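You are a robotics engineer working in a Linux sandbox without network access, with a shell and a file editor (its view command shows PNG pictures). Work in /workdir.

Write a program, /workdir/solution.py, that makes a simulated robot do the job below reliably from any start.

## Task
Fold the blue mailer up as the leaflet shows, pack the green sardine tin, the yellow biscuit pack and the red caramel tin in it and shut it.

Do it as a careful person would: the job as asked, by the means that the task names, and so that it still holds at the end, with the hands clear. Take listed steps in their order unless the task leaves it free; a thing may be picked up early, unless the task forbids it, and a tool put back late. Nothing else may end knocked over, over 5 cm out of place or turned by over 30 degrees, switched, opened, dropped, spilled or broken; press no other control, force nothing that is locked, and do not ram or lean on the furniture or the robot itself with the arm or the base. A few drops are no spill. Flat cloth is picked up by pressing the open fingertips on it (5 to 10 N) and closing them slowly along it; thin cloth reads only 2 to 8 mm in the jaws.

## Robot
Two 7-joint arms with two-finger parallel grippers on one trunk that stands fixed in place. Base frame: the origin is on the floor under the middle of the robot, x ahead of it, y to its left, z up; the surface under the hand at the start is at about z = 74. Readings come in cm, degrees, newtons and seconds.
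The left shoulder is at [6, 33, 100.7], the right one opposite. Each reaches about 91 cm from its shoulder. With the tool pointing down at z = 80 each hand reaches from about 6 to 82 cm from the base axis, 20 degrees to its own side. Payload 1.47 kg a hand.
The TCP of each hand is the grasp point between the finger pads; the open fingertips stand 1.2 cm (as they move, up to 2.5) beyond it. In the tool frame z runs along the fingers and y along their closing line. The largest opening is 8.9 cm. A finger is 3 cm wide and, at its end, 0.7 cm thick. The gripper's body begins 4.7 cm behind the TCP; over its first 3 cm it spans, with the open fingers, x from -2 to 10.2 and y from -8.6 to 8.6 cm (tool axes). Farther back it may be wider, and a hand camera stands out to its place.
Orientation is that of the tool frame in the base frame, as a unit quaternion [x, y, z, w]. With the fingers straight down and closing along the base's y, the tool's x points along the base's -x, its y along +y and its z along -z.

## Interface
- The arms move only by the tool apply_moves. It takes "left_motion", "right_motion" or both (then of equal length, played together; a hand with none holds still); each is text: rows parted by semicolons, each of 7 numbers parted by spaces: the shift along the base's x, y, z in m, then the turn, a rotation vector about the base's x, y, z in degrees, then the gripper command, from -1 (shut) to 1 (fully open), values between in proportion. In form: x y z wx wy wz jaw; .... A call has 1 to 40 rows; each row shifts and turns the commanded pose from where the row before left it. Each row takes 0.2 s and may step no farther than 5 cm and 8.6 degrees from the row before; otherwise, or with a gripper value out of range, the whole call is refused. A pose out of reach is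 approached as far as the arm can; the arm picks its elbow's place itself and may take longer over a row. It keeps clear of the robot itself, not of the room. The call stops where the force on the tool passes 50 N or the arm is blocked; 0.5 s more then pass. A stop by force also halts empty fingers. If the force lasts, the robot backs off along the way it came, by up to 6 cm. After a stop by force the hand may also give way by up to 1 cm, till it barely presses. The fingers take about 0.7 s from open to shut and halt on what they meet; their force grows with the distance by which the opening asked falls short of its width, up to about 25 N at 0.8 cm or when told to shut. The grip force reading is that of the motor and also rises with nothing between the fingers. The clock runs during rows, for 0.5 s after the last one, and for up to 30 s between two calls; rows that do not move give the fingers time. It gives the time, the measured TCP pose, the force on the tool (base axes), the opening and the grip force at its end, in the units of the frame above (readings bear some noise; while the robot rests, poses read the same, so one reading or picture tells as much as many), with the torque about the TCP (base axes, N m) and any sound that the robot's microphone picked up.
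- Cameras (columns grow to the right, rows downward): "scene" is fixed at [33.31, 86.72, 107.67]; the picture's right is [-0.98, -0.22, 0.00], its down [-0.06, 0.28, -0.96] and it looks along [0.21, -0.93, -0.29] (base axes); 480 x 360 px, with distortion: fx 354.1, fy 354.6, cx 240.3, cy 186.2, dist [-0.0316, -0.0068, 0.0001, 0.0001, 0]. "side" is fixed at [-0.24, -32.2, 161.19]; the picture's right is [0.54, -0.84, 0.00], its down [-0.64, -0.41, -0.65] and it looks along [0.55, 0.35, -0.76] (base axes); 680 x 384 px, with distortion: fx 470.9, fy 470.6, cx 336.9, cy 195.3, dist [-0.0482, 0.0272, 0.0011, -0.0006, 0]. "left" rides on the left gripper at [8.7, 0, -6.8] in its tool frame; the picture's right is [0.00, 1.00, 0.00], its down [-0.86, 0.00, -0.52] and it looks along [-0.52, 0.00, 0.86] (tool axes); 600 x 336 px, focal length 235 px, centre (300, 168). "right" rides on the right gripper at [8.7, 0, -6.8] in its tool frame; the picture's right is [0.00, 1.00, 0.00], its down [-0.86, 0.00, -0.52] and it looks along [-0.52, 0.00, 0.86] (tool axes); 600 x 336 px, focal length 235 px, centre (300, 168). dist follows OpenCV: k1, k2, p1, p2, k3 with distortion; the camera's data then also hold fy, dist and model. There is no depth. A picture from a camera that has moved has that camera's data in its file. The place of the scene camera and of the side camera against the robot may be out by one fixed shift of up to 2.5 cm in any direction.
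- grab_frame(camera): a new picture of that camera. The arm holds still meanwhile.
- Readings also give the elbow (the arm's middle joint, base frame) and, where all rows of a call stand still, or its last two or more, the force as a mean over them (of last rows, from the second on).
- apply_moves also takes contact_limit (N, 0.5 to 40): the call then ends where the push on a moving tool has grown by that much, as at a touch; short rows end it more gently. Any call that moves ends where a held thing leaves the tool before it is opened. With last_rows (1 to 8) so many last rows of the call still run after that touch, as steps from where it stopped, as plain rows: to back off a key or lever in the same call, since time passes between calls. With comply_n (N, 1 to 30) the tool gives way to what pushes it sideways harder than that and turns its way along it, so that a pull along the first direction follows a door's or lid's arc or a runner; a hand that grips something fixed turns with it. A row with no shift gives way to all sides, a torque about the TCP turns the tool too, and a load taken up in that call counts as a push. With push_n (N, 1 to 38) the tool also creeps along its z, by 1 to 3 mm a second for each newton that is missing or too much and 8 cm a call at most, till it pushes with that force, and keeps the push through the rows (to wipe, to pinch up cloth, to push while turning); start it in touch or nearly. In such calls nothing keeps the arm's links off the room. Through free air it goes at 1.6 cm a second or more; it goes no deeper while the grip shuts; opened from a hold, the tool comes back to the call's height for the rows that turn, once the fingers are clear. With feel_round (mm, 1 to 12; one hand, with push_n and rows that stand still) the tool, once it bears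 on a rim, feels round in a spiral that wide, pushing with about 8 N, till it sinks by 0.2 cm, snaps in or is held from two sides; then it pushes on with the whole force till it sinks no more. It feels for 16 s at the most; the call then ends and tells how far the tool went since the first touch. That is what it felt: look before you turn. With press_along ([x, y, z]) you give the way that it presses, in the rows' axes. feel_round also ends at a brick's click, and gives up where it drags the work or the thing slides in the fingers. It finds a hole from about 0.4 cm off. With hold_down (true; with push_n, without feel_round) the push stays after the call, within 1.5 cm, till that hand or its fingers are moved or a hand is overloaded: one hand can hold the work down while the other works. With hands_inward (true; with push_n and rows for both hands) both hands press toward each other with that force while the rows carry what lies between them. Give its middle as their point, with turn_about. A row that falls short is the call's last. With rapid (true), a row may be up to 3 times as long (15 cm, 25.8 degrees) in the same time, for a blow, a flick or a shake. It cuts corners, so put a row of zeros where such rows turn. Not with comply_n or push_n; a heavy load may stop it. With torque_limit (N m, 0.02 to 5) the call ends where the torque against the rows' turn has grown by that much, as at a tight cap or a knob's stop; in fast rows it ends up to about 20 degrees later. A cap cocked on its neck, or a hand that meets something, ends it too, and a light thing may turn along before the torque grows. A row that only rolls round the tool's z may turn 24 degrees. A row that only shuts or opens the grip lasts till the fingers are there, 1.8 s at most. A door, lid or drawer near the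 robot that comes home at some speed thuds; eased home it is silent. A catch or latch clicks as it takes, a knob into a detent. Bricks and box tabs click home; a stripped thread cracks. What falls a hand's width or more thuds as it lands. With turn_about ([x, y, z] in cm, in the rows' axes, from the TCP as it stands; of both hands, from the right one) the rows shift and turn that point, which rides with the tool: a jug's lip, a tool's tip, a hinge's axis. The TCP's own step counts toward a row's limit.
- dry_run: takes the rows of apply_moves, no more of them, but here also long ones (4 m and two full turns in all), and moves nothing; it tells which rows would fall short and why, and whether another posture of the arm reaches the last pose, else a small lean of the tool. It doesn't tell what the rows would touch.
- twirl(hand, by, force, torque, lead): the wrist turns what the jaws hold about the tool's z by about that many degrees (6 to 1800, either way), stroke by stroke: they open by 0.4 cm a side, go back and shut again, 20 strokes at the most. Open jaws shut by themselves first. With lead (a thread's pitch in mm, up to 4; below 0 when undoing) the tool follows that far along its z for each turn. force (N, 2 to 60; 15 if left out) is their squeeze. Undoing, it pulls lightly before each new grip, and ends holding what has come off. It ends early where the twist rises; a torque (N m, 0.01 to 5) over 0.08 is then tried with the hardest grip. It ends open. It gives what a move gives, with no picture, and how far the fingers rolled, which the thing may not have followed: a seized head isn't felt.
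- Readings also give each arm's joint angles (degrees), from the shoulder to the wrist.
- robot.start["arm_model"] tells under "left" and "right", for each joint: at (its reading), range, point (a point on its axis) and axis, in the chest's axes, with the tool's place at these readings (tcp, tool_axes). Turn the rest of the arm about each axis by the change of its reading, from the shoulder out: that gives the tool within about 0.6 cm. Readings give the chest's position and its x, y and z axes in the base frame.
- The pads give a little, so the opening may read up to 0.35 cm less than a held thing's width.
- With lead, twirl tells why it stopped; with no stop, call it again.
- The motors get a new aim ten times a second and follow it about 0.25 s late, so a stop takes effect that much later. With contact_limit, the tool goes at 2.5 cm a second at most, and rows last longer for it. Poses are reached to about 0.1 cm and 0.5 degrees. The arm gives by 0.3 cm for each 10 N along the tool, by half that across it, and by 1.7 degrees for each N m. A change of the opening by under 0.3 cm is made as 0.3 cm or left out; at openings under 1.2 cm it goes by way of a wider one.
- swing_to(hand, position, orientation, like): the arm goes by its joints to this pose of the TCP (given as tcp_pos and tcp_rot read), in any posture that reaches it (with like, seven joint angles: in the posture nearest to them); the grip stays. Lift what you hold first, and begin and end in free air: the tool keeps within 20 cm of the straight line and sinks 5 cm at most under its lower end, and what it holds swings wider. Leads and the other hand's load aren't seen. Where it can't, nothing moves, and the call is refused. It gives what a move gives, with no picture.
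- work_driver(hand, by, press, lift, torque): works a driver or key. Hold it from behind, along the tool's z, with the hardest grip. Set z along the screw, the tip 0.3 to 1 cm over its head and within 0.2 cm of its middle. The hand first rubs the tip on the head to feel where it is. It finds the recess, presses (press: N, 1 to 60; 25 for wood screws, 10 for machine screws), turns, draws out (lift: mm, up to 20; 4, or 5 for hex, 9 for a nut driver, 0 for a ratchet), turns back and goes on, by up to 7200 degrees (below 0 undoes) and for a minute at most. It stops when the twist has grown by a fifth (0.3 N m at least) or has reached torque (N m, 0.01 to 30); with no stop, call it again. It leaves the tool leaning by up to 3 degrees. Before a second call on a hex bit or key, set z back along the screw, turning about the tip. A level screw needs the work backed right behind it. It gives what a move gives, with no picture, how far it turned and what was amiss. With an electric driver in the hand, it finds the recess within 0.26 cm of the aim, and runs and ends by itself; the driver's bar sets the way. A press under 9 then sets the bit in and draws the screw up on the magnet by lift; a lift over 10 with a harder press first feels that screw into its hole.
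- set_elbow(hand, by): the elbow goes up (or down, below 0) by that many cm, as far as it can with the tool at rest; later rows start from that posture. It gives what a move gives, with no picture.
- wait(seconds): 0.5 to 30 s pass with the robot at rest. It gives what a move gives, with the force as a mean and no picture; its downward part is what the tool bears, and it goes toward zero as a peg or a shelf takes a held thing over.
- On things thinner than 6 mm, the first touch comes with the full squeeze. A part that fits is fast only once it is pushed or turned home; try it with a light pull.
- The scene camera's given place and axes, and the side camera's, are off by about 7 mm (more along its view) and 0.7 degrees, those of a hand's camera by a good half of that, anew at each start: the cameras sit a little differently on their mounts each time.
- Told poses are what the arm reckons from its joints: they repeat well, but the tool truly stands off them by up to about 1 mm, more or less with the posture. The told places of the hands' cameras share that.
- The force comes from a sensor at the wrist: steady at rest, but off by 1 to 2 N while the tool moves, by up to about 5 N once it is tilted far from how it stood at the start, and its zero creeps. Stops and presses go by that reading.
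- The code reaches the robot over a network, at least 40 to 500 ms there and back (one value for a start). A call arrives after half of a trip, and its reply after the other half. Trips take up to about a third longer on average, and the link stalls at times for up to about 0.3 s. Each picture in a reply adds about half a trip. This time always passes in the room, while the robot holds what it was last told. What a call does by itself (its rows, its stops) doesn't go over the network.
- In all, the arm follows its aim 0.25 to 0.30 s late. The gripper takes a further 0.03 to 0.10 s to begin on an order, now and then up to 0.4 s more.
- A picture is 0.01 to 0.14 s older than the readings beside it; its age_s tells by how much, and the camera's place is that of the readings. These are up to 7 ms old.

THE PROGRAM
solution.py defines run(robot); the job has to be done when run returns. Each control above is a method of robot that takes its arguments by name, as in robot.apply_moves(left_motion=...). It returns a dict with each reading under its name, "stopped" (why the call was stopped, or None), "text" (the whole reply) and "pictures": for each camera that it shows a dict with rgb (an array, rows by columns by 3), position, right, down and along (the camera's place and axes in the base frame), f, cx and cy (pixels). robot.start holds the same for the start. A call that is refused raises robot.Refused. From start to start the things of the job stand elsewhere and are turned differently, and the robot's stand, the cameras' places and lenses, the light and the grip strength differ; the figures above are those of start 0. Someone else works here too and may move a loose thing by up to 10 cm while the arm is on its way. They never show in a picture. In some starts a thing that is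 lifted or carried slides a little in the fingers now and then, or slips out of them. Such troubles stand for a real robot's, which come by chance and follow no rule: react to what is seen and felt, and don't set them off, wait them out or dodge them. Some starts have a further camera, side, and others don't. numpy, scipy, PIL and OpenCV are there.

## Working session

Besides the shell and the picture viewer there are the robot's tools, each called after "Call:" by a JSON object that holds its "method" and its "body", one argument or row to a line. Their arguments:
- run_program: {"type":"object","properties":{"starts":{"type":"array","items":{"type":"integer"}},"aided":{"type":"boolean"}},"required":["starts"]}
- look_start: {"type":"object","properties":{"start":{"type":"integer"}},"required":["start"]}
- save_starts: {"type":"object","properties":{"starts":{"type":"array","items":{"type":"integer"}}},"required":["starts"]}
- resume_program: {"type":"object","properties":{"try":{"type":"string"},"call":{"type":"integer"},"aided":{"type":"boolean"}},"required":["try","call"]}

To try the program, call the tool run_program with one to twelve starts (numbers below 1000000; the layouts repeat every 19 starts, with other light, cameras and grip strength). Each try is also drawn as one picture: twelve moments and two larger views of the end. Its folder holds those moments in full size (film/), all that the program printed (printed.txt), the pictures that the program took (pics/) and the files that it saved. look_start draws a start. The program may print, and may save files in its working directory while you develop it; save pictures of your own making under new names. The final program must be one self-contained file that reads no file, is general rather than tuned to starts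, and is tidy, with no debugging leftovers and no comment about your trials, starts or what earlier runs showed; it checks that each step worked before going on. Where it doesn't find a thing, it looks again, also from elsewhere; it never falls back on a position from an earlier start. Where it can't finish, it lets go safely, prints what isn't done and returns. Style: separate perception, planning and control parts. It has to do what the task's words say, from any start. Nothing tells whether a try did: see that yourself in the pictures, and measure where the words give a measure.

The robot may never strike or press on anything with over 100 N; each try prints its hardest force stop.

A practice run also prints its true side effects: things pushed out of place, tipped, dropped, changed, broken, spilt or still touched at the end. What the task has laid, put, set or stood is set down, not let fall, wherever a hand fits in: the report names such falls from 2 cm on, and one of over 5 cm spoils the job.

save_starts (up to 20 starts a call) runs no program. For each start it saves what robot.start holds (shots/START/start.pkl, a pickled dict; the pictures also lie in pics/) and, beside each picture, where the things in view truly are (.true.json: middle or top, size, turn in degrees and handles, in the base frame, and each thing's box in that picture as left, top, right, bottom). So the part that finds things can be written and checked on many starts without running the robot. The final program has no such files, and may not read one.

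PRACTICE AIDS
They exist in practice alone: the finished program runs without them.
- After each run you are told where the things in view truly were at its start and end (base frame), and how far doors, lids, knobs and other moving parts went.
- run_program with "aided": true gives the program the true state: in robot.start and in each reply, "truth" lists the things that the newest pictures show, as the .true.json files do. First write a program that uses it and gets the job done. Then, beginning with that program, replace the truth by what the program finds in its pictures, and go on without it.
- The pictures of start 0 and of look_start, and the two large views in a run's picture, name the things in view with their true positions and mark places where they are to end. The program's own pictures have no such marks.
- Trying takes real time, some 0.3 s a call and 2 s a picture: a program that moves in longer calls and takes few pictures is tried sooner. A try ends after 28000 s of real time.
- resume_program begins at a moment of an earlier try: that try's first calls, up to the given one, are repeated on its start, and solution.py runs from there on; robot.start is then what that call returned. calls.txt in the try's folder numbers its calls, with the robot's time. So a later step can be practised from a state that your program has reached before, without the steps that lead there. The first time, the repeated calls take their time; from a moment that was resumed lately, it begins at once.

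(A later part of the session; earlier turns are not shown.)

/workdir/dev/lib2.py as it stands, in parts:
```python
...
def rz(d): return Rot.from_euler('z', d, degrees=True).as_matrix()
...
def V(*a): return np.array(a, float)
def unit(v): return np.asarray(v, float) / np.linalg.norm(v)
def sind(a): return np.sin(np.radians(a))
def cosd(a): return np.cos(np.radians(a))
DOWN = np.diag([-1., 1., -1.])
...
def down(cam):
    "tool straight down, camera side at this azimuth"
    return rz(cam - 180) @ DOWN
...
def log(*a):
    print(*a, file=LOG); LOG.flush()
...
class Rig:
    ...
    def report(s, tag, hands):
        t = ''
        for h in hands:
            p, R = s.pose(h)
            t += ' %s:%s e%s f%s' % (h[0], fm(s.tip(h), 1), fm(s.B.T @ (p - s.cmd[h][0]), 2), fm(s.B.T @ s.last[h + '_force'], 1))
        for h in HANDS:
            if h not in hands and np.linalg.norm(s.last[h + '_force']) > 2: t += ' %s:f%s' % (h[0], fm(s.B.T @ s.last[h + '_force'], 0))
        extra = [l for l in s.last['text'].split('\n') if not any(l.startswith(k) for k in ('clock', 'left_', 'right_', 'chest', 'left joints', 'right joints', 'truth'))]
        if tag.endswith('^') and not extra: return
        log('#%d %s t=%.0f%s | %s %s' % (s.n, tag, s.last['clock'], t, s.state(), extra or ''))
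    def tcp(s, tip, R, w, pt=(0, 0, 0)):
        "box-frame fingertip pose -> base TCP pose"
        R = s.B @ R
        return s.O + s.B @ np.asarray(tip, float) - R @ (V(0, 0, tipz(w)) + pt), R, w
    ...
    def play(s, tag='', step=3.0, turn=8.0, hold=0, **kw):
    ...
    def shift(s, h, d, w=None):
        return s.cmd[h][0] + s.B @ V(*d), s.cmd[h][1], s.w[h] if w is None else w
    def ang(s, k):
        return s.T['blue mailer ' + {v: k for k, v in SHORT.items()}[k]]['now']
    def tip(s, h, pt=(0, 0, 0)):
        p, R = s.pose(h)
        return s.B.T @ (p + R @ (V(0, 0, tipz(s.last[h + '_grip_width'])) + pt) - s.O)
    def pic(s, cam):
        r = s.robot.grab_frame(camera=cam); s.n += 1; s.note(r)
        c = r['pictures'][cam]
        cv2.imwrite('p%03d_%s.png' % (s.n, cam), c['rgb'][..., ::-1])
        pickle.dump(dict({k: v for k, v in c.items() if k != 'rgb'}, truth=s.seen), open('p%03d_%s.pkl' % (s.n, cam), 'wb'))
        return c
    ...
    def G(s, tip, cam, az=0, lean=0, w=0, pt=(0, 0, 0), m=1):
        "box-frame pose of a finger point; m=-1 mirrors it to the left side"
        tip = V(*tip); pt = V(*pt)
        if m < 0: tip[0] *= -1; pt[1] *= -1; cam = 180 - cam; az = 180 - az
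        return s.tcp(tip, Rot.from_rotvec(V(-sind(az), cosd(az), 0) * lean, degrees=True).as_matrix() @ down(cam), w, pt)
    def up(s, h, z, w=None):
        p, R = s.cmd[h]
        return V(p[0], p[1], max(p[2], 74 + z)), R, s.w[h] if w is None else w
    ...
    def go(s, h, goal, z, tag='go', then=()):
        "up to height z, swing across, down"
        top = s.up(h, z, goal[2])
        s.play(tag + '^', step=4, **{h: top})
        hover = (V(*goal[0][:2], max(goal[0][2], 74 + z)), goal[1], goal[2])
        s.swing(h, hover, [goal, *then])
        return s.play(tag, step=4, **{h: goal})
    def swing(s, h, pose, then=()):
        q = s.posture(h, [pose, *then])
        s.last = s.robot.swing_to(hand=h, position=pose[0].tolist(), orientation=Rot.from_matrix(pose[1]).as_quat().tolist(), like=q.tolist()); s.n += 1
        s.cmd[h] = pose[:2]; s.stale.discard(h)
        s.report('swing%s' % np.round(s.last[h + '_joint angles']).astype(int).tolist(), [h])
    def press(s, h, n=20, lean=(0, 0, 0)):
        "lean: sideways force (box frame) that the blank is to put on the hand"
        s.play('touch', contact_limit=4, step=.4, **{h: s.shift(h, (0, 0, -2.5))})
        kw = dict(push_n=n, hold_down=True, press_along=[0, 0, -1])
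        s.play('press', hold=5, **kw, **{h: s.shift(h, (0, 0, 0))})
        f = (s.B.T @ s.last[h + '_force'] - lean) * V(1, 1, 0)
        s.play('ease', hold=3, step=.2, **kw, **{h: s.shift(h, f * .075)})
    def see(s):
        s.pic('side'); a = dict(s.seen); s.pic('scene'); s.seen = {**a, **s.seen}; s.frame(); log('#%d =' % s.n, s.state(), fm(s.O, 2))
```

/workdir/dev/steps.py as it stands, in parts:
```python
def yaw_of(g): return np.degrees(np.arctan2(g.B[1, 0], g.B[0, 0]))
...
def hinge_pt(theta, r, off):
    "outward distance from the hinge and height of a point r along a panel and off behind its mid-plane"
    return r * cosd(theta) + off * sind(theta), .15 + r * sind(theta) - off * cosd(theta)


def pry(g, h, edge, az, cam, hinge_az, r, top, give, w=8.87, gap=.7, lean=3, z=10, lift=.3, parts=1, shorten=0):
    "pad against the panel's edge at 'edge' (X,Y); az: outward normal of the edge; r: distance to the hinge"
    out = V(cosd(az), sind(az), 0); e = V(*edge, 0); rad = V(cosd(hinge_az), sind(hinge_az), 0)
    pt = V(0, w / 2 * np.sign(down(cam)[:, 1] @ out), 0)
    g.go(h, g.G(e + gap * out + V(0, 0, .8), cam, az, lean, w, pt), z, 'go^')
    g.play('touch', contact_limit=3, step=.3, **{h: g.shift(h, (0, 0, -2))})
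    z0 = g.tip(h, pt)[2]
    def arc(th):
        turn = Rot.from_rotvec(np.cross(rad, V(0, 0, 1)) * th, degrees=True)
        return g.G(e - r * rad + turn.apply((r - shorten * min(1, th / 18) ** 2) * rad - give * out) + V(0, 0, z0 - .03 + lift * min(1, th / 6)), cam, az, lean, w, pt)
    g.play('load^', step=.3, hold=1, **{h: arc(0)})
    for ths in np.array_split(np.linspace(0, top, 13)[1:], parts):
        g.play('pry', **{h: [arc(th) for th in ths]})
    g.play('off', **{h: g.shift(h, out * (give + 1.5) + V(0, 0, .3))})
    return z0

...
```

Call:
{"method": "resume_program", "body": {
  "try": "026_start7",
  "call": 14,
  "aided": true
}}

```text
start 7: the program ran to its end; ended at 63 s after 14 calls; force stops 1, the hardest at 54 N; side effects: none; picture: runs/028_start7/film.png
truly, at the start (base frame, cm): blue mailer middle [53.8, 21.2, 74.1], turned -96.0 degrees; green sardine tin middle [47.0, -22.1, 76.0], turned -68.0 degrees; blue mailer inside top [54.2, 21.2, 74.3], turned -96.0 degrees; yellow biscuit pack middle [55.8, -18.5, 76.0], turned -68.0 degrees; red caramel tin middle [64.4, -15.0, 76.0], turned -68.0 degrees; blue mailer front wall middle [43.5, 22.4, 74.1], turned to 0.0 degrees (shut 90.0, open 0.0); blue mailer right front ear middle [42.2, 8.9, 74.1], turned to -0.0 degrees (shut 90.0, open 0.0); goods board middle [56.2, -18.3, 74.5], turned -68.0 degrees; blue mailer right outer wall middle [52.3, 6.7, 74.1], turned to 0.0 degrees (shut 90.0, open 0.0); blue mailer right wall top middle [51.8, 2.7, 74.1], turned to 0.0 degrees (shut 90.0, open 0.0); blue mailer right inner wall middle [51.4, -1.3, 74.1], turned to 0.0 degrees (shut 90.0, open 0.0); blue mailer left front ear middle [45.1, 35.8, 74.1], turned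 to -0.0 degrees (shut 90.0, open 0.0); blue mailer back wall middle [64.2, 20.1, 74.1], turned to -0.0 degrees (shut 90.0, open 0.0); blue mailer right back ear middle [62.6, 6.7, 74.1], turned to 0.0 degrees (shut 90.0, open 0.0); blue mailer left outer wall middle [55.4, 35.8, 74.1], turned to 0.0 degrees (shut 90.0, open 0.0); blue mailer left wall top middle [55.8, 39.8, 74.1], turned to 0.0 degrees (shut 90.0, open 0.0)
truly, at the end (base frame, cm): blue mailer middle [54.3, 21.4, 74.2], turned -95.0 degrees; green sardine tin middle [47.0, -22.1, 76.0], turned -68.0 degrees; blue mailer inside top [54.6, 21.4, 74.3], turned -95.0 degrees; yellow biscuit pack middle [55.8, -18.5, 76.0], turned -68.0 degrees; red caramel tin middle [64.4, -15.0, 76.0], turned -68.0 degrees; blue mailer front wall middle [43.9, 22.3, 74.2], turned to 1.3 degrees (shut 90.0, open 0.0); blue mailer right front ear middle [42.8, 8.9, 74.2], turned to 0.0 degrees (shut 90.0, open 0.0); blue mailer right outer wall middle [53.0, 6.9, 74.2], turned to 0.0 degrees (shut 90.0, open 0.0); blue mailer left outer wall middle [55.5, 36.0, 74.2], turned to 0.0 degrees (shut 90.0, open 0.0); blue mailer back wall middle [64.6, 20.5, 74.2], turned to -0.0 degrees (shut 90.0, open 0.0); blue mailer right wall top middle [52.6, 2.8, 74.2], turned to -0.0 degrees (shut 90.0, open 0.0); blue mailer left back ear middle [65.7, 34.0, 74.2], turned to 0.0 degrees (shut 90.0, open 0.0); blue mailer left front ear middle [45.2, 35.8, 74.2], turned to 0.0 degrees (shut 90.0, open 0.0); blue mailer right back ear middle [63.3, 7.1, 74.2], turned to 0.0 degrees (shut 90.0, open 0.0); blue mailer left wall top middle [55.9, 40.0, 74.2], turned to 0.0 degrees (shut 90.0, open 0.0); blue mailer right inner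 wall middle [52.3, -1.2, 74.2], turned to -0.0 degrees (shut 90.0, open 0.0)
truly, parts that move: blue mailer front wall turns from 90 (shut) to 0 (open) degrees: 0 at the start, 0 to 1.3 on the way, 1.3 at the end; blue mailer right front ear turns from 90 (shut) to 0 (open) degrees: -0 at the start, -0 to -0 on the way, 0 at the end; blue mailer right outer wall turns from 90 (shut) to 0 (open) degrees: 0 at the start, 0 to 0 on the way, 0 at the end; blue mailer right wall top turns from 90 (shut) to 0 (open) degrees: 0 at the start, 0 to 0 on the way, -0 at the end; blue mailer right inner wall turns from 90 (shut) to 0 (open) degrees: 0 at the start, 0 to 0 on the way, -0 at the end; blue mailer left front ear turns from 90 (shut) to 0 (open) degrees: -0 at the start, -0 to -0 on the way, 0 at the end; blue mailer back wall turns from 90 (shut) to 0 (open) degrees: -0 at the start, -0 to -0 on the way, -0 at the end; blue mailer right back ear turns from 90 (shut) to 0 (open) degrees: 0 at the start, 0 to 0 on the way, 0 at the end
```

```bash
cd /workdir && ./L 400 | grep -v touch
```

```text
#16 = box=(53.9,21.2,74.1) y-96 t0 (53.88,21.24,74.00)
#18 swing[52, 34, 2, 92, -5, 53, -27] t=37 r:(6.5,-10.4,8.9) e(.03,-.03,.08) f(.2,.2,.4) l:f(1,0,25) | 
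#22 pry t=46 r:(6.4,-7.2,4.1) e(-.05,.07,.00) f(-.2,-.0,.0) l:f(-0,3,25) | F=1 box=(54.3,21.4,74.1) y-95 t0 
#23 off t=48 r:(6.4,-9.8,4.3) e(-.15,.18,-.08) f(.1,-.1,.2) l:f(-0,3,25) | F=1 
#25 sweep t=55 r:(6.4,-7.3,4.7) e(-.08,.15,-.09) f(.1,-.3,.5) l:f(-0,3,25) | F=1 
#26 grip t=57 r:(6.5,-8.2,4.6) e(-.06,.14,-.01) f(-.4,-.0,.4) l:f(-0,3,25) | F=1 
#28 over t=63 r:(3.3,-4.0,5.4) e(-3.08,-1.18,2.00) f(1.1,-5.3,1.7) l:f(0,6,-1) | F=1 box=(54.3,21.4,74.2) y-95 t0 ['right hand out of reach, approached as far as the arm can: row 10 (row 10: the arm is stretched; short by 0.6 cm and 4.0 degrees)', 'stops so far: 1, the hardest at 54 N', 'stopped in row 11 (right hand): the force on the tool passed its limit at 54 N (the readings are from after the
HALT
```

```bash
cd /workdir && python3 - <<'E'
s=open('dev/steps.py').read()
s=s[:s.index('def pry(')]
s+='''
def turn_about(axis, deg): return Rot.from_rotvec(V(*axis) * deg, degrees=True).as_matrix()
def force(g, h): return g.B.T @ np.array(g.last[h + '_force'])
def park(g, h):
    s = 1 if h == 'left' else -1
    g.play('park^', step=4, **{h: g.up(h, 16)})
    g.swing(h, (V(38, 50 * s if s > 0 else -22, 100), DOWN @ rz(180), g.w[h]))

def pry(g, h, edge, az, cam, hinge_az, r, angles, push, name, w=8.87, gap=.7, lean=3, z=10):
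    "pad against the panel's edge at 'edge' (X,Y); az: outward normal of the edge; r: distance to the hinge"
    out = V(cosd(az), sind(az), 0); e = V(*edge, 0); rad = V(cosd(hinge_az), sind(hinge_az), 0)
    pt = V(0, w / 2 * np.sign(down(cam)[:, 1] @ out), 0)
    if z: g.go(h, g.G(e + gap * out + V(0, 0, .8), cam, az, lean, w, pt), z, 'go^')
    else: g.play('go^', **{h: g.G(e + gap * out + V(0, 0, .8), cam, az, lean, w, pt)})
    zero = force(g, h)
    g.play('touch^', contact_limit=3, step=.3, **{h: g.shift(h, (0, 0, -2))})
    z0 = g.tip(h, pt)[2]; give = push / 11; s = ''; ok = True
    for th in angles:
        T = turn_about(np.cross(rad, V(0, 0, 1)), th)
        g.play('^', step=.3, **{h: g.G(e - r * rad + T @ (r * rad - give * out) + V(0, 0, z0 + .03 * push * min(1, th / 6)), cam, az, lean, w, pt)})
        f = T.T @ (force(g, h) - zero); A = f @ out
        s += ' %d:%.0f A%.1f N%.1f' % (th, g.ang(name), A, -f[2])
        if th and A < .25 * push: ok = False; break
        give += np.clip((push - A) / 11, -.3, .3)
    g.play('off', **{h: g.shift(h, out * (give + 1.3) + V(0, 0, .3))})
    log('  pry', name, 'z0 %.2f give %.2f' % (z0, give), s)
    return ok

def fold_front(g):
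    h = 'left'; X = -6.5
    g.go('right', g.G((0, 0, 1.5), 90, 0, 35), 10); g.press('right', 34, (0, 6, 0))
    g.see()
    for k in range(3):
        if pry(g, h, (X, -14.15), 270, 180, 270, 7.5, (0, 4, 8, 12, 16, 20, 25, 30, 35), 11, 'F', z=0 if k else 10): break
        g.see()
    else: raise Halt
    g.see()
    def edge(th, over, r, w, lean=20):
        d, z = hinge_pt(th, r, .15)
        return g.G((X, -6.65 - d, z), 180, 270, lean, w, (0, -w / 2, -over))
    g.play('under^', left=[g.G((X, -15.3, 3), 180, 270, 20, 5, (0, -2.5, 0)), g.G((X, -15.2, .45), 180, 270, 20, 5, (0, -2.5, 0))])
    g.play('sweep', step=1, left=[edge(th, .6 + (th - 8) / 32, 7.15, 5 - (th - 8) / 25) for th in range(8, 71, 5)])
    if g.ang('F') < 50: raise Halt
    g.play('grip', step=.5, hold=2, left=[pinch_front(g, 70, 1.5), pinch_front(g, 70)])
    park(g, 'right')
def pinch_front(g, th, w=0, X=-6.5):
    d, z = hinge_pt(th, 4.8, 0)
    return g.G((X, -6.65 - d, z), 180, 270, 90 - th, w)
'''
open('dev/steps.py','w').write(s)
E
./X <<'E'
def main(robot):
    g = Rig(robot); h = 'left'
    fold_front(g); th0 = 70
    for hold, top in ((.5, 128), (30, 128), (1, 136)):
        g.play('grip^', hold=2, left=pinch_front(g, th0))
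        g.play('over', left=[pinch_front(g, th) for th in np.linspace(th0, top, 11)[1:]])
        g.robot.wait(seconds=hold); g.n += 1; th0 = 80
        g.play('back^', left=[pinch_front(g, th) for th in np.linspace(top, 80, 11)[1:]])
        g.play('open', hold=3, left=pinch_front(g, 80, 5))
    g.robot.wait(seconds=30); g.n += 1
    g.play('up', left=g.up(h, 14))
    g.see()
E
```

```text
(no output)
```

Call:
{"method": "run_program", "body": {
  "starts": [7],
  "aided": true
}}

```text
start 7: the program ran to its end; ended at 51 s after 31 calls; force stops 0; side effects: gift mailer is still touched; picture: runs/029_start7/film.png
truly, at the start (base frame, cm): blue mailer middle [53.8, 21.2, 74.1], turned -96.0 degrees; green sardine tin middle [47.0, -22.1, 76.0], turned -68.0 degrees; blue mailer inside top [54.2, 21.2, 74.3], turned -96.0 degrees; yellow biscuit pack middle [55.8, -18.5, 76.0], turned -68.0 degrees; red caramel tin middle [64.4, -15.0, 76.0], turned -68.0 degrees; blue mailer front wall middle [43.5, 22.4, 74.1], turned to 0.0 degrees (shut 90.0, open 0.0); blue mailer right front ear middle [42.2, 8.9, 74.1], turned to -0.0 degrees (shut 90.0, open 0.0); goods board middle [56.2, -18.3, 74.5], turned -68.0 degrees; blue mailer right outer wall middle [52.3, 6.7, 74.1], turned to 0.0 degrees (shut 90.0, open 0.0); blue mailer right wall top middle [51.8, 2.7, 74.1], turned to 0.0 degrees (shut 90.0, open 0.0); blue mailer right inner wall middle [51.4, -1.3, 74.1], turned to 0.0 degrees (shut 90.0, open 0.0); blue mailer left front ear middle [45.1, 35.8, 74.1], turned to -0.0 degrees (shut 90.0, open 0.0); blue mailer back wall middle [64.2, 20.1, 74.1], turned to -0.0 degrees (shut 90.0, open 0.0); blue mailer right back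 ear middle [62.6, 6.7, 74.1], turned to 0.0 degrees (shut 90.0, open 0.0); blue mailer left outer wall middle [55.4, 35.8, 74.1], turned to 0.0 degrees (shut 90.0, open 0.0); blue mailer left wall top middle [55.8, 39.8, 74.1], turned to 0.0 degrees (shut 90.0, open 0.0)
truly, at the end (base frame, cm): blue mailer middle [57.0, 20.7, 74.1], turned -99.0 degrees; green sardine tin middle [47.0, -22.1, 76.0], turned -68.0 degrees; blue mailer inside top [57.4, 20.7, 74.3], turned -99.0 degrees; yellow biscuit pack middle [55.8, -18.5, 76.0], turned -68.0 degrees; red caramel tin middle [64.4, -15.0, 76.0], turned -68.0 degrees; blue mailer front wall middle [46.8, 22.3, 74.2], turned to 0.4 degrees (shut 90.0, open 0.0); blue mailer left front ear middle [48.9, 35.6, 74.2], turned to 0.0 degrees (shut 90.0, open 0.0); blue mailer back wall middle [67.3, 19.2, 74.2], turned to 0.0 degrees (shut 90.0, open 0.0); blue mailer right outer wall middle [54.8, 6.3, 74.1], turned to -0.0 degrees (shut 90.0, open 0.0); blue mailer right front ear middle [44.8, 8.9, 74.2], turned to 0.0 degrees (shut 90.0, open 0.0); blue mailer left outer wall middle [59.2, 35.2, 74.1], turned to -0.0 degrees (shut 90.0, open 0.0); blue mailer left wall top middle [59.8, 39.2, 74.2], turned to 0.0 degrees (shut 90.0, open 0.0); blue mailer right wall top middle [54.2, 2.3, 74.1], turned to 0.0 degrees (shut 90.0, open 0.0); blue mailer right back ear middle [65.1, 5.8, 74.2], turned to 0.0 degrees (shut 90.0, open 0.0); blue mailer left back ear middle [69.2, 32.5, 74.2], turned to 0.0 degrees (shut 90.0, open 0.0); blue mailer left inner wall middle [60.4, 43.2, 74.2], turned to -0.0 degrees (shut 90.0, open 0.0)
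truly, parts that move: blue mailer front wall turns from 90 (shut) to 0 (open) degrees: 0 at the start, 0 to 0.9 on the way, 0.4 at the end; blue mailer right front ear turns from 90 (shut) to 0 (open) degrees: -0 at the start, -0 to -0 on the way, 0 at the end; blue mailer right outer wall turns from 90 (shut) to 0 (open) degrees: 0 at the start, 0 to 0 on the way, -0 at the end; blue mailer right wall top turns from 90 (shut) to 0 (open) degrees: 0 at the start, 0 to 0 on the way, 0 at the end; blue mailer right inner wall turns from 90 (shut) to 0 (open) degrees: 0 at the start, 0 to 0 on the way, 0 at the end; blue mailer left front ear turns from 90 (shut) to 0 (open) degrees: -0 at the start, -0 to -0 on the way, 0 at the end; blue mailer back wall turns from 90 (shut) to 0 (open) degrees: -0 at the start, -0 to -0 on the way, 0 at the end; blue mailer right back ear turns from 90 (shut) to 0 (open) degrees: 0 at the start, 0 to 0 on the way, 0 at the end
```

```bash
cd /workdir && ./L 300 | grep -v touch
```

```text
#2 swing[38, 41, 9, 90, 39, 27, 18] t=6 r:(-.0,-.0,8.0) e(-.02,-.02,.00) f(-.3,-.3,.2) | box=(53.8,21.2,74.1) y-96 t0 
#3 go t=8 r:(.0,-.0,1.5) e(.00,-.01,-.03) f(-.3,-.5,.3) | 
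#5 press t=12 r:(-.3,.3,.3) e(-.31,.22,-.15) f(10.7,-8.8,34.1) | box=(54.2,21.6,74.1) y-96 t0 
#6 ease t=15 r:(-.3,.2,.4) e(-.04,.43,1.14) f(.5,-.8,2.3) | box=(54.1,21.5,74.1) y-96 t0 ['stops so far: 1', 'stopped in row 10 (right hand): the arm was blocked (hand on something outside); the commanded pose is now the measured one']
#8 = (54.10,21.52,74.00)
#9 go^^ t=17 l:(5.8,-10.4,27.4) e(-.00,.01,-.02) f(.2,-.6,-.2) r:f(1,-1,3) | ['stops so far: 1']
#10 swing[7, -6, -1, 147, 0, 35, 90] t=23 l:(-6.5,-10.5,8.8) e(.00,-.04,.04) f(-.1,-.0,-.5) r:f(-0,-1,3) | ['stops so far: 1']
#11 go^ t=25 l:(-6.5,-10.5,1.0) e(-.01,-.03,.01) f(-.1,-.3,-.2) r:f(1,-1,4) | ['stops so far: 1']
#13 ^ t=29 l:(-6.5,-8.8,.2) e(-.00,-.03,-.00) f(-.5,-2.1,.2) r:f(-0,0,2) | box=(54.9,21.3,74.1) y-97 t0 ['stops so far: 1']
#14 ^ t=30 l:(-6.5,-8.4,.9) e(.03,.02,.01) f(-.1,-.1,-.4) | F=1 box=(55.1,21.2,74.1) y-97 t0 ['stops so far: 1']
#15 off t=31 l:(-6.5,-11.0,1.2) e(-.00,.03,.01) f(-.4,-.2,-.2) | F=1 box=(55.1,21.3,74.1) y-97 t0 ['stops so far: 1']
 pry F z0 0.01 give 1.30 0:0 A1.8 N-0.4 4:1 A-0.2 N0.2
#17 = F=1 (55.12,21.26,74.00)
#18 go^ t=34 l:(-6.5,-10.3,1.0) e(-.05,.08,-.00) f(.0,-.2,-.2) r:f(-0,-1,2) | F=1 ['stops so far: 1']
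#20 ^ t=38 l:(-6.5,-8.7,.3) e(.02,-.01,.04) f(.0,-.8,.0) | box=(56.0,21.0,74.2) y-98 t0 ['stops so far: 1']
#21 ^ t=39 l:(-6.5,-8.4,1.0) e(.04,.02,.07) f(-.1,-.1,-.2) | box=(56.1,21.0,74.1) y-98 t0 ['stops so far: 1']
#22 off t=40 l:(-6.5,-11.0,1.2) e(-.05,.02,.00) f(.1,-.4,-.4) | ['stops so far: 1']
 pry F z0 0.01 give 1.30 0:0 A0.6 N-0.2 4:0 A-0.1 N-0.0
#24 = (56.10,21.00,74.00)
#25 go^ t=43 l:(-6.5,-10.4,1.0) e(-.04,.04,-.01) f(-.3,-.1,-.3) | ['stops so far: 1']
#27 ^ t=47 l:(-6.4,-8.8,.3) e(.11,-.05,.01) f(-.7,-.4,.3) | box=(57.0,20.7,74.2) y-99 t0 ['stops so far: 1']
#28 ^ t=48 l:(-6.4,-8.5,1.0) e(.07,-.05,.05) f(-.2,-.2,.0) | box=(57.0,20.7,74.1) y-99 t0 ['stops so far: 1']
#29 off t=49 l:(-6.4,-11.1,1.2) e(.05,-.09,-.04) f(-.3,-.5,-.2) | ['stops so far: 1']
 pry F z0 0.02 give 1.30 0:0 A0.3 N-0.6 4:0 A0.1 N-0.3
#31 = (57.00,20.70,74.00)
HALT
```

```bash
cd /workdir && python3 - <<'E'
s=open('dev/lib2.py').read()
a=s.index("        kw = dict(push_n=n, hold_down"); b=s.index("    def see(s):")
s=s[:a]+'''        kw = dict(push_n=n, hold_down=True, press_along=[0, 0, -1])
        back = s.B.T @ unit((s.arm[h].points[0] - s.cmd[h][0]) * V(1, 1, 0))
        s.play('press^', hold=3, step=.15, **kw, **{h: s.shift(h, back * .02 * n)})
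        f = (s.B.T @ s.last[h + '_force'] - lean) * V(1, 1, 0)
        s.play('ease', hold=3, step=.2, **kw, **{h: s.shift(h, f * .065)})
        if s.last['stopped']: raise Halt
'''+s[b:]
s=s.replace("'right joints', 'truth')","'right joints', 'truth', 'stops so far')").replace("s.play('touch', contact_limit=4, step=.4, **{h: s.shift(h, (0, 0, -2.5))})","s.play('touch^', contact_limit=4, step=.4, **{h: s.shift(h, (0, 0, -2.5))})")
s=s.replace("        if tag.endswith('^') and not extra: return","        if tag.startswith('touch'): extra = [l for l in extra if 'as much as was asked' not in l]\n        if tag.endswith('^') and not extra: return")
s=s.replace("s.report('swing%s' % np.round(s.last[h + '_joint angles']).astype(int).tolist(), [h])","log('#%d swing %s %s' % (s.n, h[0], np.round(s.last[h + '_joint angles']).astype(int).tolist()), s.last['stopped'] or '')")
open('dev/lib2.py','w').write(s)
s=open('dev/steps.py').read()
s=s.replace("g.press('right', 34, (0, 6, 0))","g.press('right', 28, (0, 6, 0))")
open('dev/steps.py','w').write(s)
m=open('solution.py').read(); m=m[m.index('def main(robot)'):].replace('Rig(robot)','Rig(robot, 3)'); open('/tmp/m.py','w').write(m)
E
./X < /tmp/m.py
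```

```text
(no output)
```

Call:
{"method": "resume_program", "body": {
  "try": "029_start7",
  "call": 3,
  "aided": true
}}

```text
start 7: the program ran to its end; ended at 173 s after 61 calls; force stops 0; side effects: none; picture: runs/030_start7/film.png
truly, at the start (base frame, cm): blue mailer middle [53.8, 21.2, 74.1], turned -96.0 degrees; green sardine tin middle [47.0, -22.1, 76.0], turned -68.0 degrees; blue mailer inside top [54.2, 21.2, 74.3], turned -96.0 degrees; yellow biscuit pack middle [55.8, -18.5, 76.0], turned -68.0 degrees; red caramel tin middle [64.4, -15.0, 76.0], turned -68.0 degrees; blue mailer front wall middle [43.5, 22.4, 74.1], turned to 0.0 degrees (shut 90.0, open 0.0); blue mailer right front ear middle [42.2, 8.9, 74.1], turned to -0.0 degrees (shut 90.0, open 0.0); goods board middle [56.2, -18.3, 74.5], turned -68.0 degrees; blue mailer right outer wall middle [52.3, 6.7, 74.1], turned to 0.0 degrees (shut 90.0, open 0.0); blue mailer right wall top middle [51.8, 2.7, 74.1], turned to 0.0 degrees (shut 90.0, open 0.0); blue mailer right inner wall middle [51.4, -1.3, 74.1], turned to 0.0 degrees (shut 90.0, open 0.0); blue mailer left front ear middle [45.1, 35.8, 74.1], turned to -0.0 degrees (shut 90.0, open 0.0); blue mailer back wall middle [64.2, 20.1, 74.1], turned to -0.0 degrees (shut 90.0, open 0.0); blue mailer right back ear middle [62.6, 6.7, 74.1], turned to 0.0 degrees (shut 90.0, open 0.0); blue mailer left outer wall middle [55.4, 35.8, 74.1], turned to 0.0 degrees (shut 90.0, open 0.0); blue mailer left wall top middle [55.8, 39.8, 74.1], turned to 0.0 degrees (shut 90.0, open 0.0)
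truly, at the end (base frame, cm): blue mailer middle [54.3, 21.1, 74.2], turned -98.0 degrees; green sardine tin middle [47.0, -22.1, 76.0], turned -68.0 degrees; blue mailer inside top [54.7, 21.1, 74.3], turned -98.0 degrees; yellow biscuit pack middle [55.8, -18.5, 76.0], turned -68.0 degrees; red caramel tin middle [64.4, -15.0, 76.0], turned -68.0 degrees; blue mailer front wall middle [46.9, 22.1, 77.8], turned to 78.7 degrees (shut 90.0, open 0.0); blue mailer left front ear middle [48.7, 35.5, 77.7], turned to -1.2 degrees (shut 90.0, open 0.0); blue mailer left outer wall middle [56.2, 35.6, 74.2], turned to 0.2 degrees (shut 90.0, open 0.0); blue mailer left wall top middle [56.8, 39.6, 74.2], turned to 0.0 degrees (shut 90.0, open 0.0); blue mailer right front ear middle [45.1, 8.7, 77.7], turned to -1.2 degrees (shut 90.0, open 0.0); blue mailer left inner wall middle [57.3, 43.6, 74.2], turned to -0.0 degrees (shut 90.0, open 0.0); blue mailer back wall middle [64.6, 19.7, 74.2], turned to -0.0 degrees (shut 90.0, open 0.0); blue mailer left back ear middle [66.3, 33.1, 74.2], turned to 0.2 degrees (shut 90.0, open 0.0); blue mailer right outer wall middle [52.3, 6.7, 74.2], turned to -0.0 degrees (shut 90.0, open 0.0); blue mailer right wall top middle [51.7, 2.6, 74.2], turned to 0.0 degrees (shut 90.0, open 0.0); blue mailer right back ear middle [62.6, 6.3, 74.2], turned to 0.1 degrees (shut 90.0, open 0.0)
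truly, parts that move: blue mailer front wall turns from 90 (shut) to 0 (open) degrees: 0 at the start, 0 to 135.2 on the way, 78.7 at the end; blue mailer right front ear turns from 90 (shut) to 0 (open) degrees: -0 at the start, -1.2 to -0 on the way, -1.2 at the end; blue mailer right outer wall turns from 90 (shut) to 0 (open) degrees: 0 at the start, 0 to 0.1 on the way, -0 at the end; blue mailer right wall top turns from 90 (shut) to 0 (open) degrees: 0 at the start, 0 to 0 on the way, 0 at the end; blue mailer right inner wall turns from 90 (shut) to 0 (open) degrees: 0 at the start, 0 to 0 on the way, 0 at the end; blue mailer left front ear turns from 90 (shut) to 0 (open) degrees: -0 at the start, -1.2 to -0 on the way, -1.2 at the end; blue mailer back wall turns from 90 (shut) to 0 (open) degrees: -0 at the start, -0 to 0.5 on the way, -0 at the end; blue mailer right back ear turns from 90 (shut) to 0 (open) degrees: 0 at the start, 0 to 0.1 on the way, 0.1 at the end
```

```bash
cd /workdir && ./L 300
```

```text
#5 swing r [38, 41, 9, 90, 38, 27, 18] 
#6 go t=12 r:(.0,.0,1.5) e(.03,.03,.02) f(-.3,-.0,.2) | box=(53.8,21.2,74.1) y-96 t0 
#9 ease t=18 r:(-.0,.0,.3) e(.01,.39,.84) f(-2.5,3.4,27.6) | box=(53.9,21.3,74.1) y-96 t0 
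#11 = (53.90,21.30,74.00)
#13 swing l [7, -6, -1, 148, 0, 35, 90] 
#24 off t=43 l:(-6.6,-10.2,4.0) e(-.11,-.03,-.05) f(-.1,-.3,-.2) r:f(1,3,28) | F=4 box=(54.1,21.2,74.1) y-97 t0 
 pry F z0 0.03 give 1.11 0:-0 A13.8 N-5.7 4:4 A8.3 N0.9 8:7 A11.7 N2.3 12:11 A9.4 N3.1 16:13 A10.9 N4.5 20:16 A10.9 N4.9 25:21 A10.9 N5.2 30:4 A0.3 N0.5
#26 = F=4 (54.12,21.16,74.00)
#38 off t=62 l:(-6.5,-9.8,4.5) e(-.04,.01,-.03) f(-.4,.0,.1) r:f(2,2,29) | F=13 box=(54.2,21.1,74.1) y-98 t0 
 pry F z0 0.01 give 1.03 0:4 A14.4 N-7.5 4:7 A9.5 N0.3 8:12 A9.8 N1.2 12:14 A12.0 N1.8 16:18 A10.2 N2.8 20:22 A10.8 N3.3 25:26 A10.3 N3.7 30:32 A10.4 N3.4 35:35 A11.3 N3.5
#40 = F=13 (54.22,21.12,74.00)
#42 sweep t=70 l:(-6.6,-7.5,4.7) e(-.10,-.07,-.10) f(.6,-3.6,.2) r:f(1,3,28) | F=67 
#43 grip t=73 l:(-6.6,-8.3,4.6) e(-.08,-.02,-.03) f(.2,-2.8,-.1) r:f(1,3,28) | F=70 
#45 swing r [18, -27, 0, 137, 0, 70, 19] 
#47 over t=82 l:(-6.7,-3.7,3.9) e(-.17,.02,.03) f(-.3,-.8,2.0) | F=128 box=(54.3,21.2,74.2) y-98 t0 
#50 open t=88 l:(-6.6,-7.5,4.9) e(-.08,-.02,.02) f(-.3,-.1,-.2) | F=69 box=(54.3,21.0,74.2) y-98 t0 
#52 over t=92 l:(-6.6,-3.7,4.0) e(-.10,.04,.10) f(-.0,-1.2,5.3) | F=128 box=(54.2,21.1,74.1) y-98 t0 
#55 open t=128 l:(-6.6,-7.5,4.8) e(-.09,-.01,-.07) f(-.4,-.2,.3) | F=76 box=(54.3,21.1,74.2) y-98 t0 
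#57 over t=132 l:(-6.6,-3.1,3.4) e(-.09,.06,-.05) f(-.9,.2,1.6) | F=135 lfe=-1 rfe=-1 box=(54.4,21.1,74.2) y-98 t0 
#60 open t=139 l:(-6.6,-7.5,4.9) e(-.09,-.01,-.02) f(-.3,.1,.3) | F=79 lfe=-1 rfe=-1 box=(54.3,21.1,74.2) y-98 t0 
#62 up t=171 l:(-6.5,-7.5,11.8) e(-.02,.01,.06) f(-.4,-.2,.1) | F=79 lfe=-1 rfe=-1 
#64 = F=79 lfe=-1 rfe=-1 (54.26,21.12,74.00)
```

```bash
cd /workdir && cat >> dev/steps.py <<'E'

def carry(g, h, x, y, yaw=-90):
    "moves the blank by the held wall"
    p, R = g.cmd[h]; O1 = V(x, y, 74); d = (yaw - yaw_of(g) + 180) % 360 - 180
    way = [(g.O + (O1 - g.O) * t + rz(d * t) @ (p - g.O) + V(0, 0, .15), rz(d * t) @ R, g.w[h]) for t in (0, .25, .5, .75, 1)]
    way.append((way[-1][0] - V(0, 0, .15),) + way[-1][1:])
    g.O = O1; g.B = rz(yaw)
    g.play('carry', step=1.5, turn=4, **{h: way})

def back_pose(g, th, r, off, lean, w, pt=(0, 0, 0)):
    d, z = hinge_pt(th, r, off)
    return g.tcp((-12.3, 6.65 + d, z), turn_about((-1, 0, 0), lean) @ turn_about((0, -1, 0), 45) @ down(0), w, pt)
def fold_back(g):
    h = 'left'
    g.go('right', g.G((3, 0, 1.5), 180, 0, 25), 12); g.press('right', 20)
    g.see()
    for k in range(3):
        if pry(g, h, (-12, 25.85), 108.4, 18.4, 90, 19.2, (0, 3, 6, 10, 14, 18, 23, 28, 34, 40), 5, 'B', z=0 if k else 14): break
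        g.see()
    else: raise Halt
    g.see()
    w = 4; pt = (0, w / 2 * np.sign(down(0)[1, 1]), -2)
    g.play('under^', left=[g.shift(h, (0, 2, 0)), back_pose(g, 12, 22.5, .15, 15, w, pt)])
    g.play('sweep', step=1.2, left=[back_pose(g, th, 19.0, .15, 15, w, pt) for th in range(12, 76, 7)])
    if g.ang('B') < 50: raise Halt
    g.play('grip', step=.5, hold=2, left=[back_pose(g, 75, 17.3, 0, 15, 1.5), back_pose(g, 75, 17.3, 0, 15, 0)])
    park(g, 'right')
def overbend_back(g, top, hold):
    g.play('over', step=1.5, left=[back_pose(g, th, 17.3, 0, 90 - th, 0) for th in np.linspace(75, top, 13)[1:]])
    g.robot.wait(seconds=hold); g.n += 1
    g.play('back^', step=1.5, left=[back_pose(g, th, 17.3, 0, 90 - th, 0) for th in np.linspace(top, 82, 11)[1:]])
    g.play('open', hold=3, left=back_pose(g, 82, 17.3, 0, 8, 6))
    g.play('out', left=g.shift('left', (-7, 0, 5)))
E
./X <<'E'
def main(robot):
    g = Rig(robot, 60); h = 'left'; g.see()
    g.play('grip^', hold=2, left=pinch_front(g, 80))
    g.play('over', left=[pinch_front(g, th) for th in np.linspace(80, 146, 11)[1:]])
    g.robot.wait(seconds=8); g.n += 1
    g.play('back^', left=[pinch_front(g, th) for th in np.linspace(146, 86, 11)[1:]])
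    carry(g, h, 44, 25)
    g.play('open', hold=3, left=g.shift(h, (0, 0, 0), 5))
    g.play('up^', left=g.up(h, 16))
    g.swing(h, g.G((-14, 22, 22), 18.4, w=8.87)); g.pic('left'); g.see()
    fold_back(g)
    overbend_back(g, 140, 8)
    g.see()
E
```

```text
(no output)
```

Call:
{"method": "resume_program", "body": {
  "try": "030_start7",
  "call": 60,
  "aided": true
}}

```text
start 7: the program ran to its end; ended at 157 s after 6 calls; force stops 0; side effects: gift mailer front is still touched; picture: runs/031_start7/film.png
truly, at the start (base frame, cm): blue mailer middle [53.8, 21.2, 74.1], turned -96.0 degrees; green sardine tin middle [47.0, -22.1, 76.0], turned -68.0 degrees; blue mailer inside top [54.2, 21.2, 74.3], turned -96.0 degrees; yellow biscuit pack middle [55.8, -18.5, 76.0], turned -68.0 degrees; red caramel tin middle [64.4, -15.0, 76.0], turned -68.0 degrees; blue mailer front wall middle [43.5, 22.4, 74.1], turned to 0.0 degrees (shut 90.0, open 0.0); blue mailer right front ear middle [42.2, 8.9, 74.1], turned to -0.0 degrees (shut 90.0, open 0.0); goods board middle [56.2, -18.3, 74.5], turned -68.0 degrees; blue mailer right outer wall middle [52.3, 6.7, 74.1], turned to 0.0 degrees (shut 90.0, open 0.0); blue mailer right wall top middle [51.8, 2.7, 74.1], turned to 0.0 degrees (shut 90.0, open 0.0); blue mailer right inner wall middle [51.4, -1.3, 74.1], turned to 0.0 degrees (shut 90.0, open 0.0); blue mailer left front ear middle [45.1, 35.8, 74.1], turned to -0.0 degrees (shut 90.0, open 0.0); blue mailer back wall middle [64.2, 20.1, 74.1], turned to -0.0 degrees (shut 90.0, open 0.0); blue mailer right back ear middle [62.6, 6.7, 74.1], turned to 0.0 degrees (shut 90.0, open 0.0); blue mailer left outer wall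 middle [55.4, 35.8, 74.1], turned to 0.0 degrees (shut 90.0, open 0.0); blue mailer left wall top middle [55.8, 39.8, 74.1], turned to 0.0 degrees (shut 90.0, open 0.0)
truly, at the end (base frame, cm): blue mailer middle [54.5, 21.2, 74.2], turned -98.0 degrees; green sardine tin middle [47.0, -22.1, 76.0], turned -68.0 degrees; blue mailer inside top [54.9, 21.1, 74.3], turned -98.0 degrees; yellow biscuit pack middle [55.8, -18.5, 76.0], turned -68.0 degrees; red caramel tin middle [64.4, -15.0, 76.0], turned -68.0 degrees; blue mailer front wall middle [50.8, 21.7, 76.5], turned to 140.9 degrees (shut 90.0, open 0.0); blue mailer left front ear middle [52.1, 35.0, 76.9], turned to -12.6 degrees (shut 90.0, open 0.0); blue mailer left outer wall middle [56.4, 35.6, 74.2], turned to 0.1 degrees (shut 90.0, open 0.0); blue mailer left wall top middle [57.0, 39.7, 74.2], turned to 0.0 degrees (shut 90.0, open 0.0); blue mailer back wall middle [64.8, 19.8, 74.1], turned to 0.0 degrees (shut 90.0, open 0.0); blue mailer left back ear middle [66.5, 33.2, 74.2], turned to 0.2 degrees (shut 90.0, open 0.0); blue mailer left inner wall middle [57.5, 43.7, 74.2], turned to -0.0 degrees (shut 90.0, open 0.0); blue mailer right front ear middle [48.5, 8.4, 76.9], turned to -12.6 degrees (shut 90.0, open 0.0); blue mailer right outer wall middle [52.6, 6.7, 74.2], turned to 0.0 degrees (shut 90.0, open 0.0); blue mailer left lid wing middle [76.7, 30.8, 74.2], turned to 0.2 degrees (shut 90.0, open 0.0); blue mailer lid middle [75.0, 18.4, 74.2], turned to 0.0 degrees (shut 90.0, open 0.0)
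truly, parts that move: blue mailer front wall turns from 90 (shut) to 0 (open) degrees: 0 at the start, 0 to 144.4 on the way, 140.9 at the end; blue mailer right front ear turns from 90 (shut) to 0 (open) degrees: -0 at the start, -18.1 to -0 on the way, -12.6 at the end; blue mailer right outer wall turns from 90 (shut) to 0 (open) degrees: 0 at the start, 0 to 0.1 on the way, 0 at the end; blue mailer right wall top turns from 90 (shut) to 0 (open) degrees: 0 at the start, 0 to 0 on the way, 0 at the end; blue mailer right inner wall turns from 90 (shut) to 0 (open) degrees: 0 at the start, 0 to 0 on the way, 0 at the end; blue mailer left front ear turns from 90 (shut) to 0 (open) degrees: -0 at the start, -18.1 to -0 on the way, -12.6 at the end; blue mailer back wall turns from 90 (shut) to 0 (open) degrees: -0 at the start, -0 to 0.5 on the way, 0 at the end; blue mailer right back ear turns from 90 (shut) to 0 (open) degrees: 0 at the start, 0 to 0.1 on the way, 0.1 at the end
```

```bash
cd /workdir && ./L 300
```

```text
#62 = F=79 lfe=-1 rfe=-1 box=(54.3,21.1,74.2) y-98 t0 (54.26,21.12,74.00)
#64 over t=146 l:(-6.4,-2.5,3.2) e(.10,.22,.46) f(.7,4.0,8.9) | F=141 lfe=-6 rfe=-6 box=(54.8,21.0,74.1) y-98 t0 
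#66 back^ t=156 l:(-6.5,-2.8,3.1) e(-.00,6.30,-2.69) f(-.9,-.4,1.3) | F=141 lfe=-13 rfe=-13 box=(54.5,21.2,74.2) y-98 t0 ['left hand out of reach, approached as far as the arm can: row 2 (row 2: joint 4 at its end (1 is at the shoulder); short by 0.8 cm and 6.0 degrees)']
HALT
```

```bash
cd /workdir && ./X <<'E'
def main(robot):
    g = Rig(robot, 45); h = 'left'; g.see(); g.w[h] = 0
    g.play('up^', left=[pinch_front(g, th) for th in (75, 80, 85, 90)])
    carry(g, h, 44, 25)
    g.play('over', left=[pinch_front(g, th) for th in np.linspace(90, 138, 11)[1:]])
    g.robot.wait(seconds=15); g.n += 1
    g.play('back^', left=[pinch_front(g, th) for th in np.linspace(138, 82, 11)[1:]])
    g.play('open', hold=3, left=g.shift(h, (0, 0, 0), 5))
    g.play('up^', left=g.up(h, 16))
    g.swing(h, g.G((-14, 22, 22), 18.4, w=8.87)); g.pic('left'); g.see()
    fold_back(g)
    overbend_back(g, 138, 15)
    g.see()
E
```

```text
(no output)
```

Call:
{"method": "resume_program", "body": {
  "try": "030_start7",
  "call": 45,
  "aided": true
}}

```text
start 7: the program ran to its end; ended at 160 s after 39 calls; force stops 0; side effects: gift mailer is still touched; picture: runs/032_start7/film.png
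truly, at the start (base frame, cm): blue mailer middle [53.8, 21.2, 74.1], turned -96.0 degrees; green sardine tin middle [47.0, -22.1, 76.0], turned -68.0 degrees; blue mailer inside top [54.2, 21.2, 74.3], turned -96.0 degrees; yellow biscuit pack middle [55.8, -18.5, 76.0], turned -68.0 degrees; red caramel tin middle [64.4, -15.0, 76.0], turned -68.0 degrees; blue mailer front wall middle [43.5, 22.4, 74.1], turned to 0.0 degrees (shut 90.0, open 0.0); blue mailer right front ear middle [42.2, 8.9, 74.1], turned to -0.0 degrees (shut 90.0, open 0.0); goods board middle [56.2, -18.3, 74.5], turned -68.0 degrees; blue mailer right outer wall middle [52.3, 6.7, 74.1], turned to 0.0 degrees (shut 90.0, open 0.0); blue mailer right wall top middle [51.8, 2.7, 74.1], turned to 0.0 degrees (shut 90.0, open 0.0); blue mailer right inner wall middle [51.4, -1.3, 74.1], turned to 0.0 degrees (shut 90.0, open 0.0); blue mailer left front ear middle [45.1, 35.8, 74.1], turned to -0.0 degrees (shut 90.0, open 0.0); blue mailer back wall middle [64.2, 20.1, 74.1], turned to -0.0 degrees (shut 90.0, open 0.0); blue mailer right back ear middle [62.6, 6.7, 74.1], turned to 0.0 degrees (shut 90.0, open 0.0); blue mailer left outer wall middle [55.4, 35.8, 74.1], turned to 0.0 degrees (shut 90.0, open 0.0); blue mailer left wall top middle [55.8, 39.8, 74.1], turned to 0.0 degrees (shut 90.0, open 0.0)
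truly, at the end (base frame, cm): blue mailer middle [44.0, 24.9, 74.1], turned -90.0 degrees; blue mailer inside top [44.4, 24.9, 74.3], turned -90.0 degrees; yellow biscuit pack middle [55.8, -18.5, 76.0], turned -68.0 degrees; red caramel tin middle [64.4, -15.0, 76.0], turned -68.0 degrees; blue mailer left lid wing middle [64.7, 37.4, 75.6], turned to 0.8 degrees (shut 90.0, open 0.0); blue mailer front wall middle [36.8, 24.9, 77.8], turned to 81.8 degrees (shut 90.0, open 0.0); blue mailer right outer wall middle [44.0, 10.3, 74.1], turned to 0.0 degrees (shut 90.0, open 0.0); blue mailer back wall middle [54.4, 24.9, 74.6], turned to 6.6 degrees (shut 90.0, open 0.0); blue mailer right front ear middle [36.8, 11.4, 77.7], turned to -1.1 degrees (shut 90.0, open 0.0); blue mailer tuck flap middle [74.4, 24.9, 76.4], turned to -0.1 degrees (shut 90.0, open 0.0); blue mailer right back ear middle [54.2, 11.4, 74.6], turned to 0.0 degrees (shut 90.0, open 0.0); blue mailer lid middle [64.6, 24.9, 75.6], turned to -1.7 degrees (shut 90.0, open 0.0); blue mailer left back ear middle [54.3, 38.4, 74.6], turned to 0.2 degrees (shut 90.0, open 0.0); blue mailer right inner wall middle [44.0, 2.2, 74.2], turned to -0.0 degrees (shut 90.0, open 0.0); blue mailer left outer wall middle [44.0, 39.5, 74.2], turned to 0.0 degrees (shut 90.0, open 0.0); blue mailer left front ear middle [36.8, 38.5, 77.7], turned to -1.1 degrees (shut 90.0, open 0.0)
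truly, parts that move: blue mailer front wall turns from 90 (shut) to 0 (open) degrees: 0 at the start, 0 to 137.8 on the way, 81.8 at the end; blue mailer right front ear turns from 90 (shut) to 0 (open) degrees: -0 at the start, -4.5 to -0 on the way, -1.1 at the end; blue mailer right outer wall turns from 90 (shut) to 0 (open) degrees: 0 at the start, 0 to 0.1 on the way, 0 at the end; blue mailer right wall top turns from 90 (shut) to 0 (open) degrees: 0 at the start, 0 to 0 on the way, 0 at the end; blue mailer right inner wall turns from 90 (shut) to 0 (open) degrees: 0 at the start, 0 to 0 on the way, -0 at the end; blue mailer left front ear turns from 90 (shut) to 0 (open) degrees: -0 at the start, -4.5 to -0 on the way, -1.1 at the end; blue mailer back wall turns from 90 (shut) to 0 (open) degrees: -0 at the start, -0 to 31.1 on the way, 6.6 at the end; blue mailer right back ear turns from 90 (shut) to 0 (open) degrees: 0 at the start, 0 to 0.1 on the way, 0 at the end
```

```bash
cd /workdir && ./L 300
```

```text
#47 = F=68 box=(54.4,21.1,74.2) y-98 t0 (54.40,21.12,74.00)
#49 carry t=83 l:(-6.5,-6.7,5.0) e(.05,.03,.03) f(.9,.3,1.1) | F=90 box=(44.0,24.9,74.2) y-90 t0 
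#50 over t=86 l:(-6.5,-3.1,3.4) e(.03,.00,.02) f(.4,-.5,3.7) | F=138 lfe=-2 rfe=-2 box=(44.1,24.9,74.2) y-90 t0 
#53 open t=107 l:(-6.5,-7.3,5.0) e(.01,.01,-.02) f(-.1,-.2,.2) | F=82 lfe=-1 rfe=-1 box=(44.0,24.8,74.2) y-90 t0 
#55 swing l [-5, 26, -1, 81, 0, 72, -78] 
#58 = lfe=-1 (43.98,24.83,74.00)
#60 swing r [49, 31, 3, 99, 26, 32, -58] 
#61 go t=120 r:(3.0,.0,1.5) e(-.02,.01,.04) f(-.1,-.4,.3) | F=82 lfe=-1 rfe=-1 
#64 ease t=126 r:(3.0,.1,.7) e(.00,.01,.62) f(-1.2,-.3,19.0) | F=82 lfe=-1 rfe=-1 box=(44.0,24.9,74.1) y-90 t0 
#66 = F=82 lfe=-1 rfe=-1 (44.04,24.94,74.00)
#68 swing l [-3, 33, 0, 85, 1, 65, -75] 
#81 off t=155 l:(-11.0,18.5,12.6) e(-.03,-.06,-.05) f(-.1,.1,.5) r:f(-0,-1,21) | F=82 B=7 rfe=-1 L=-2 lw=1 
 pry B z0 0.00 give 0.67 0:0 A5.0 N0.4 3:2 A5.4 N1.0 6:4 A4.7 N0.8 10:7 A4.8 N1.2 14:9 A4.5 N0.7 18:12 A4.6 N1.2 23:15 A4.6 N1.7 28:20 A4.6 N1.7 34:25 A4.7 N2.0 40:31 A4.7 N1.7
#83 = F=82 B=7 rfe=-1 L=-2 lw=1 (44.02,24.92,74.00)
#84 under^ t=160 l:(-10.9,25.9,4.3) e(.05,-.52,.52) f(-.0,-.1,.3) r:f(-0,-1,20) | F=82 B=7 rfe=-1 L=-2 lw=1 ['left hand out of reach, approached as far as the arm can: row 7 (row 7: the arm is stretched; short by 0.8 cm and 3.0 degrees)']
HALT
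```

```bash
cd /workdir && python3 - <<'E'
s=open('dev/steps.py').read()
a=s.index('def back_pose'); b=s.index('def overbend_back')
s=s[:a]+'''def back_pose(g, th, r, off, lean, w, pt=(0, 0, 0)):
    d, z = hinge_pt(th, r, off)
    return g.tcp((-12.3, 6.65 + d, z), turn_about((-1, 0, 0), lean) @ turn_about((0, -1, 0), np.interp(th, (20, 120), (0, 45))) @ down(0), w, pt)
def pry_back(g):
    h = 'left'
    g.go('right', g.G((3, 0, 1.5), 180, 0, 25), 12); g.press('right', 20)
    g.see()
    for k in range(3):
        if pry(g, h, (-12, 25.85), 108.4, 18.4, 90, 19.2, (0, 3, 7, 12, 18, 25, 32, 40, 48), 6, 'B', z=0 if k else 14): break
        g.see()
    else: raise Halt
def sweep_back(g):
    h = 'left'; g.see(); th0 = g.ang('B')
    w = 4; pt = (0, w / 2 * np.sign(down(0)[1, 1]), -1.5)
    g.play('under^', left=[back_pose(g, th, 21.5, .15, 0, w, pt) for th in (35, 25, 15, th0)])
    g.play('sweep', step=1.2, left=[back_pose(g, th, 19.1, .15, np.interp(th, (20, 75), (0, 15)), w, pt) for th in np.linspace(th0, 75, 10)])
    if g.ang('B') < 50: raise Halt
    g.play('grip', step=.5, hold=2, left=[back_pose(g, 75, 17.3, 0, 15, 1.5), back_pose(g, 75, 17.3, 0, 15, 0)])
    park(g, 'right')
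'''+s[b:]
open('dev/steps.py','w').write(s)
E
./X <<'E'
def main(robot):
    g = Rig(robot, 81)
    sweep_back(g)
    overbend_back(g, 138, 15)
    g.see()
E
```

```text
(no output)
```

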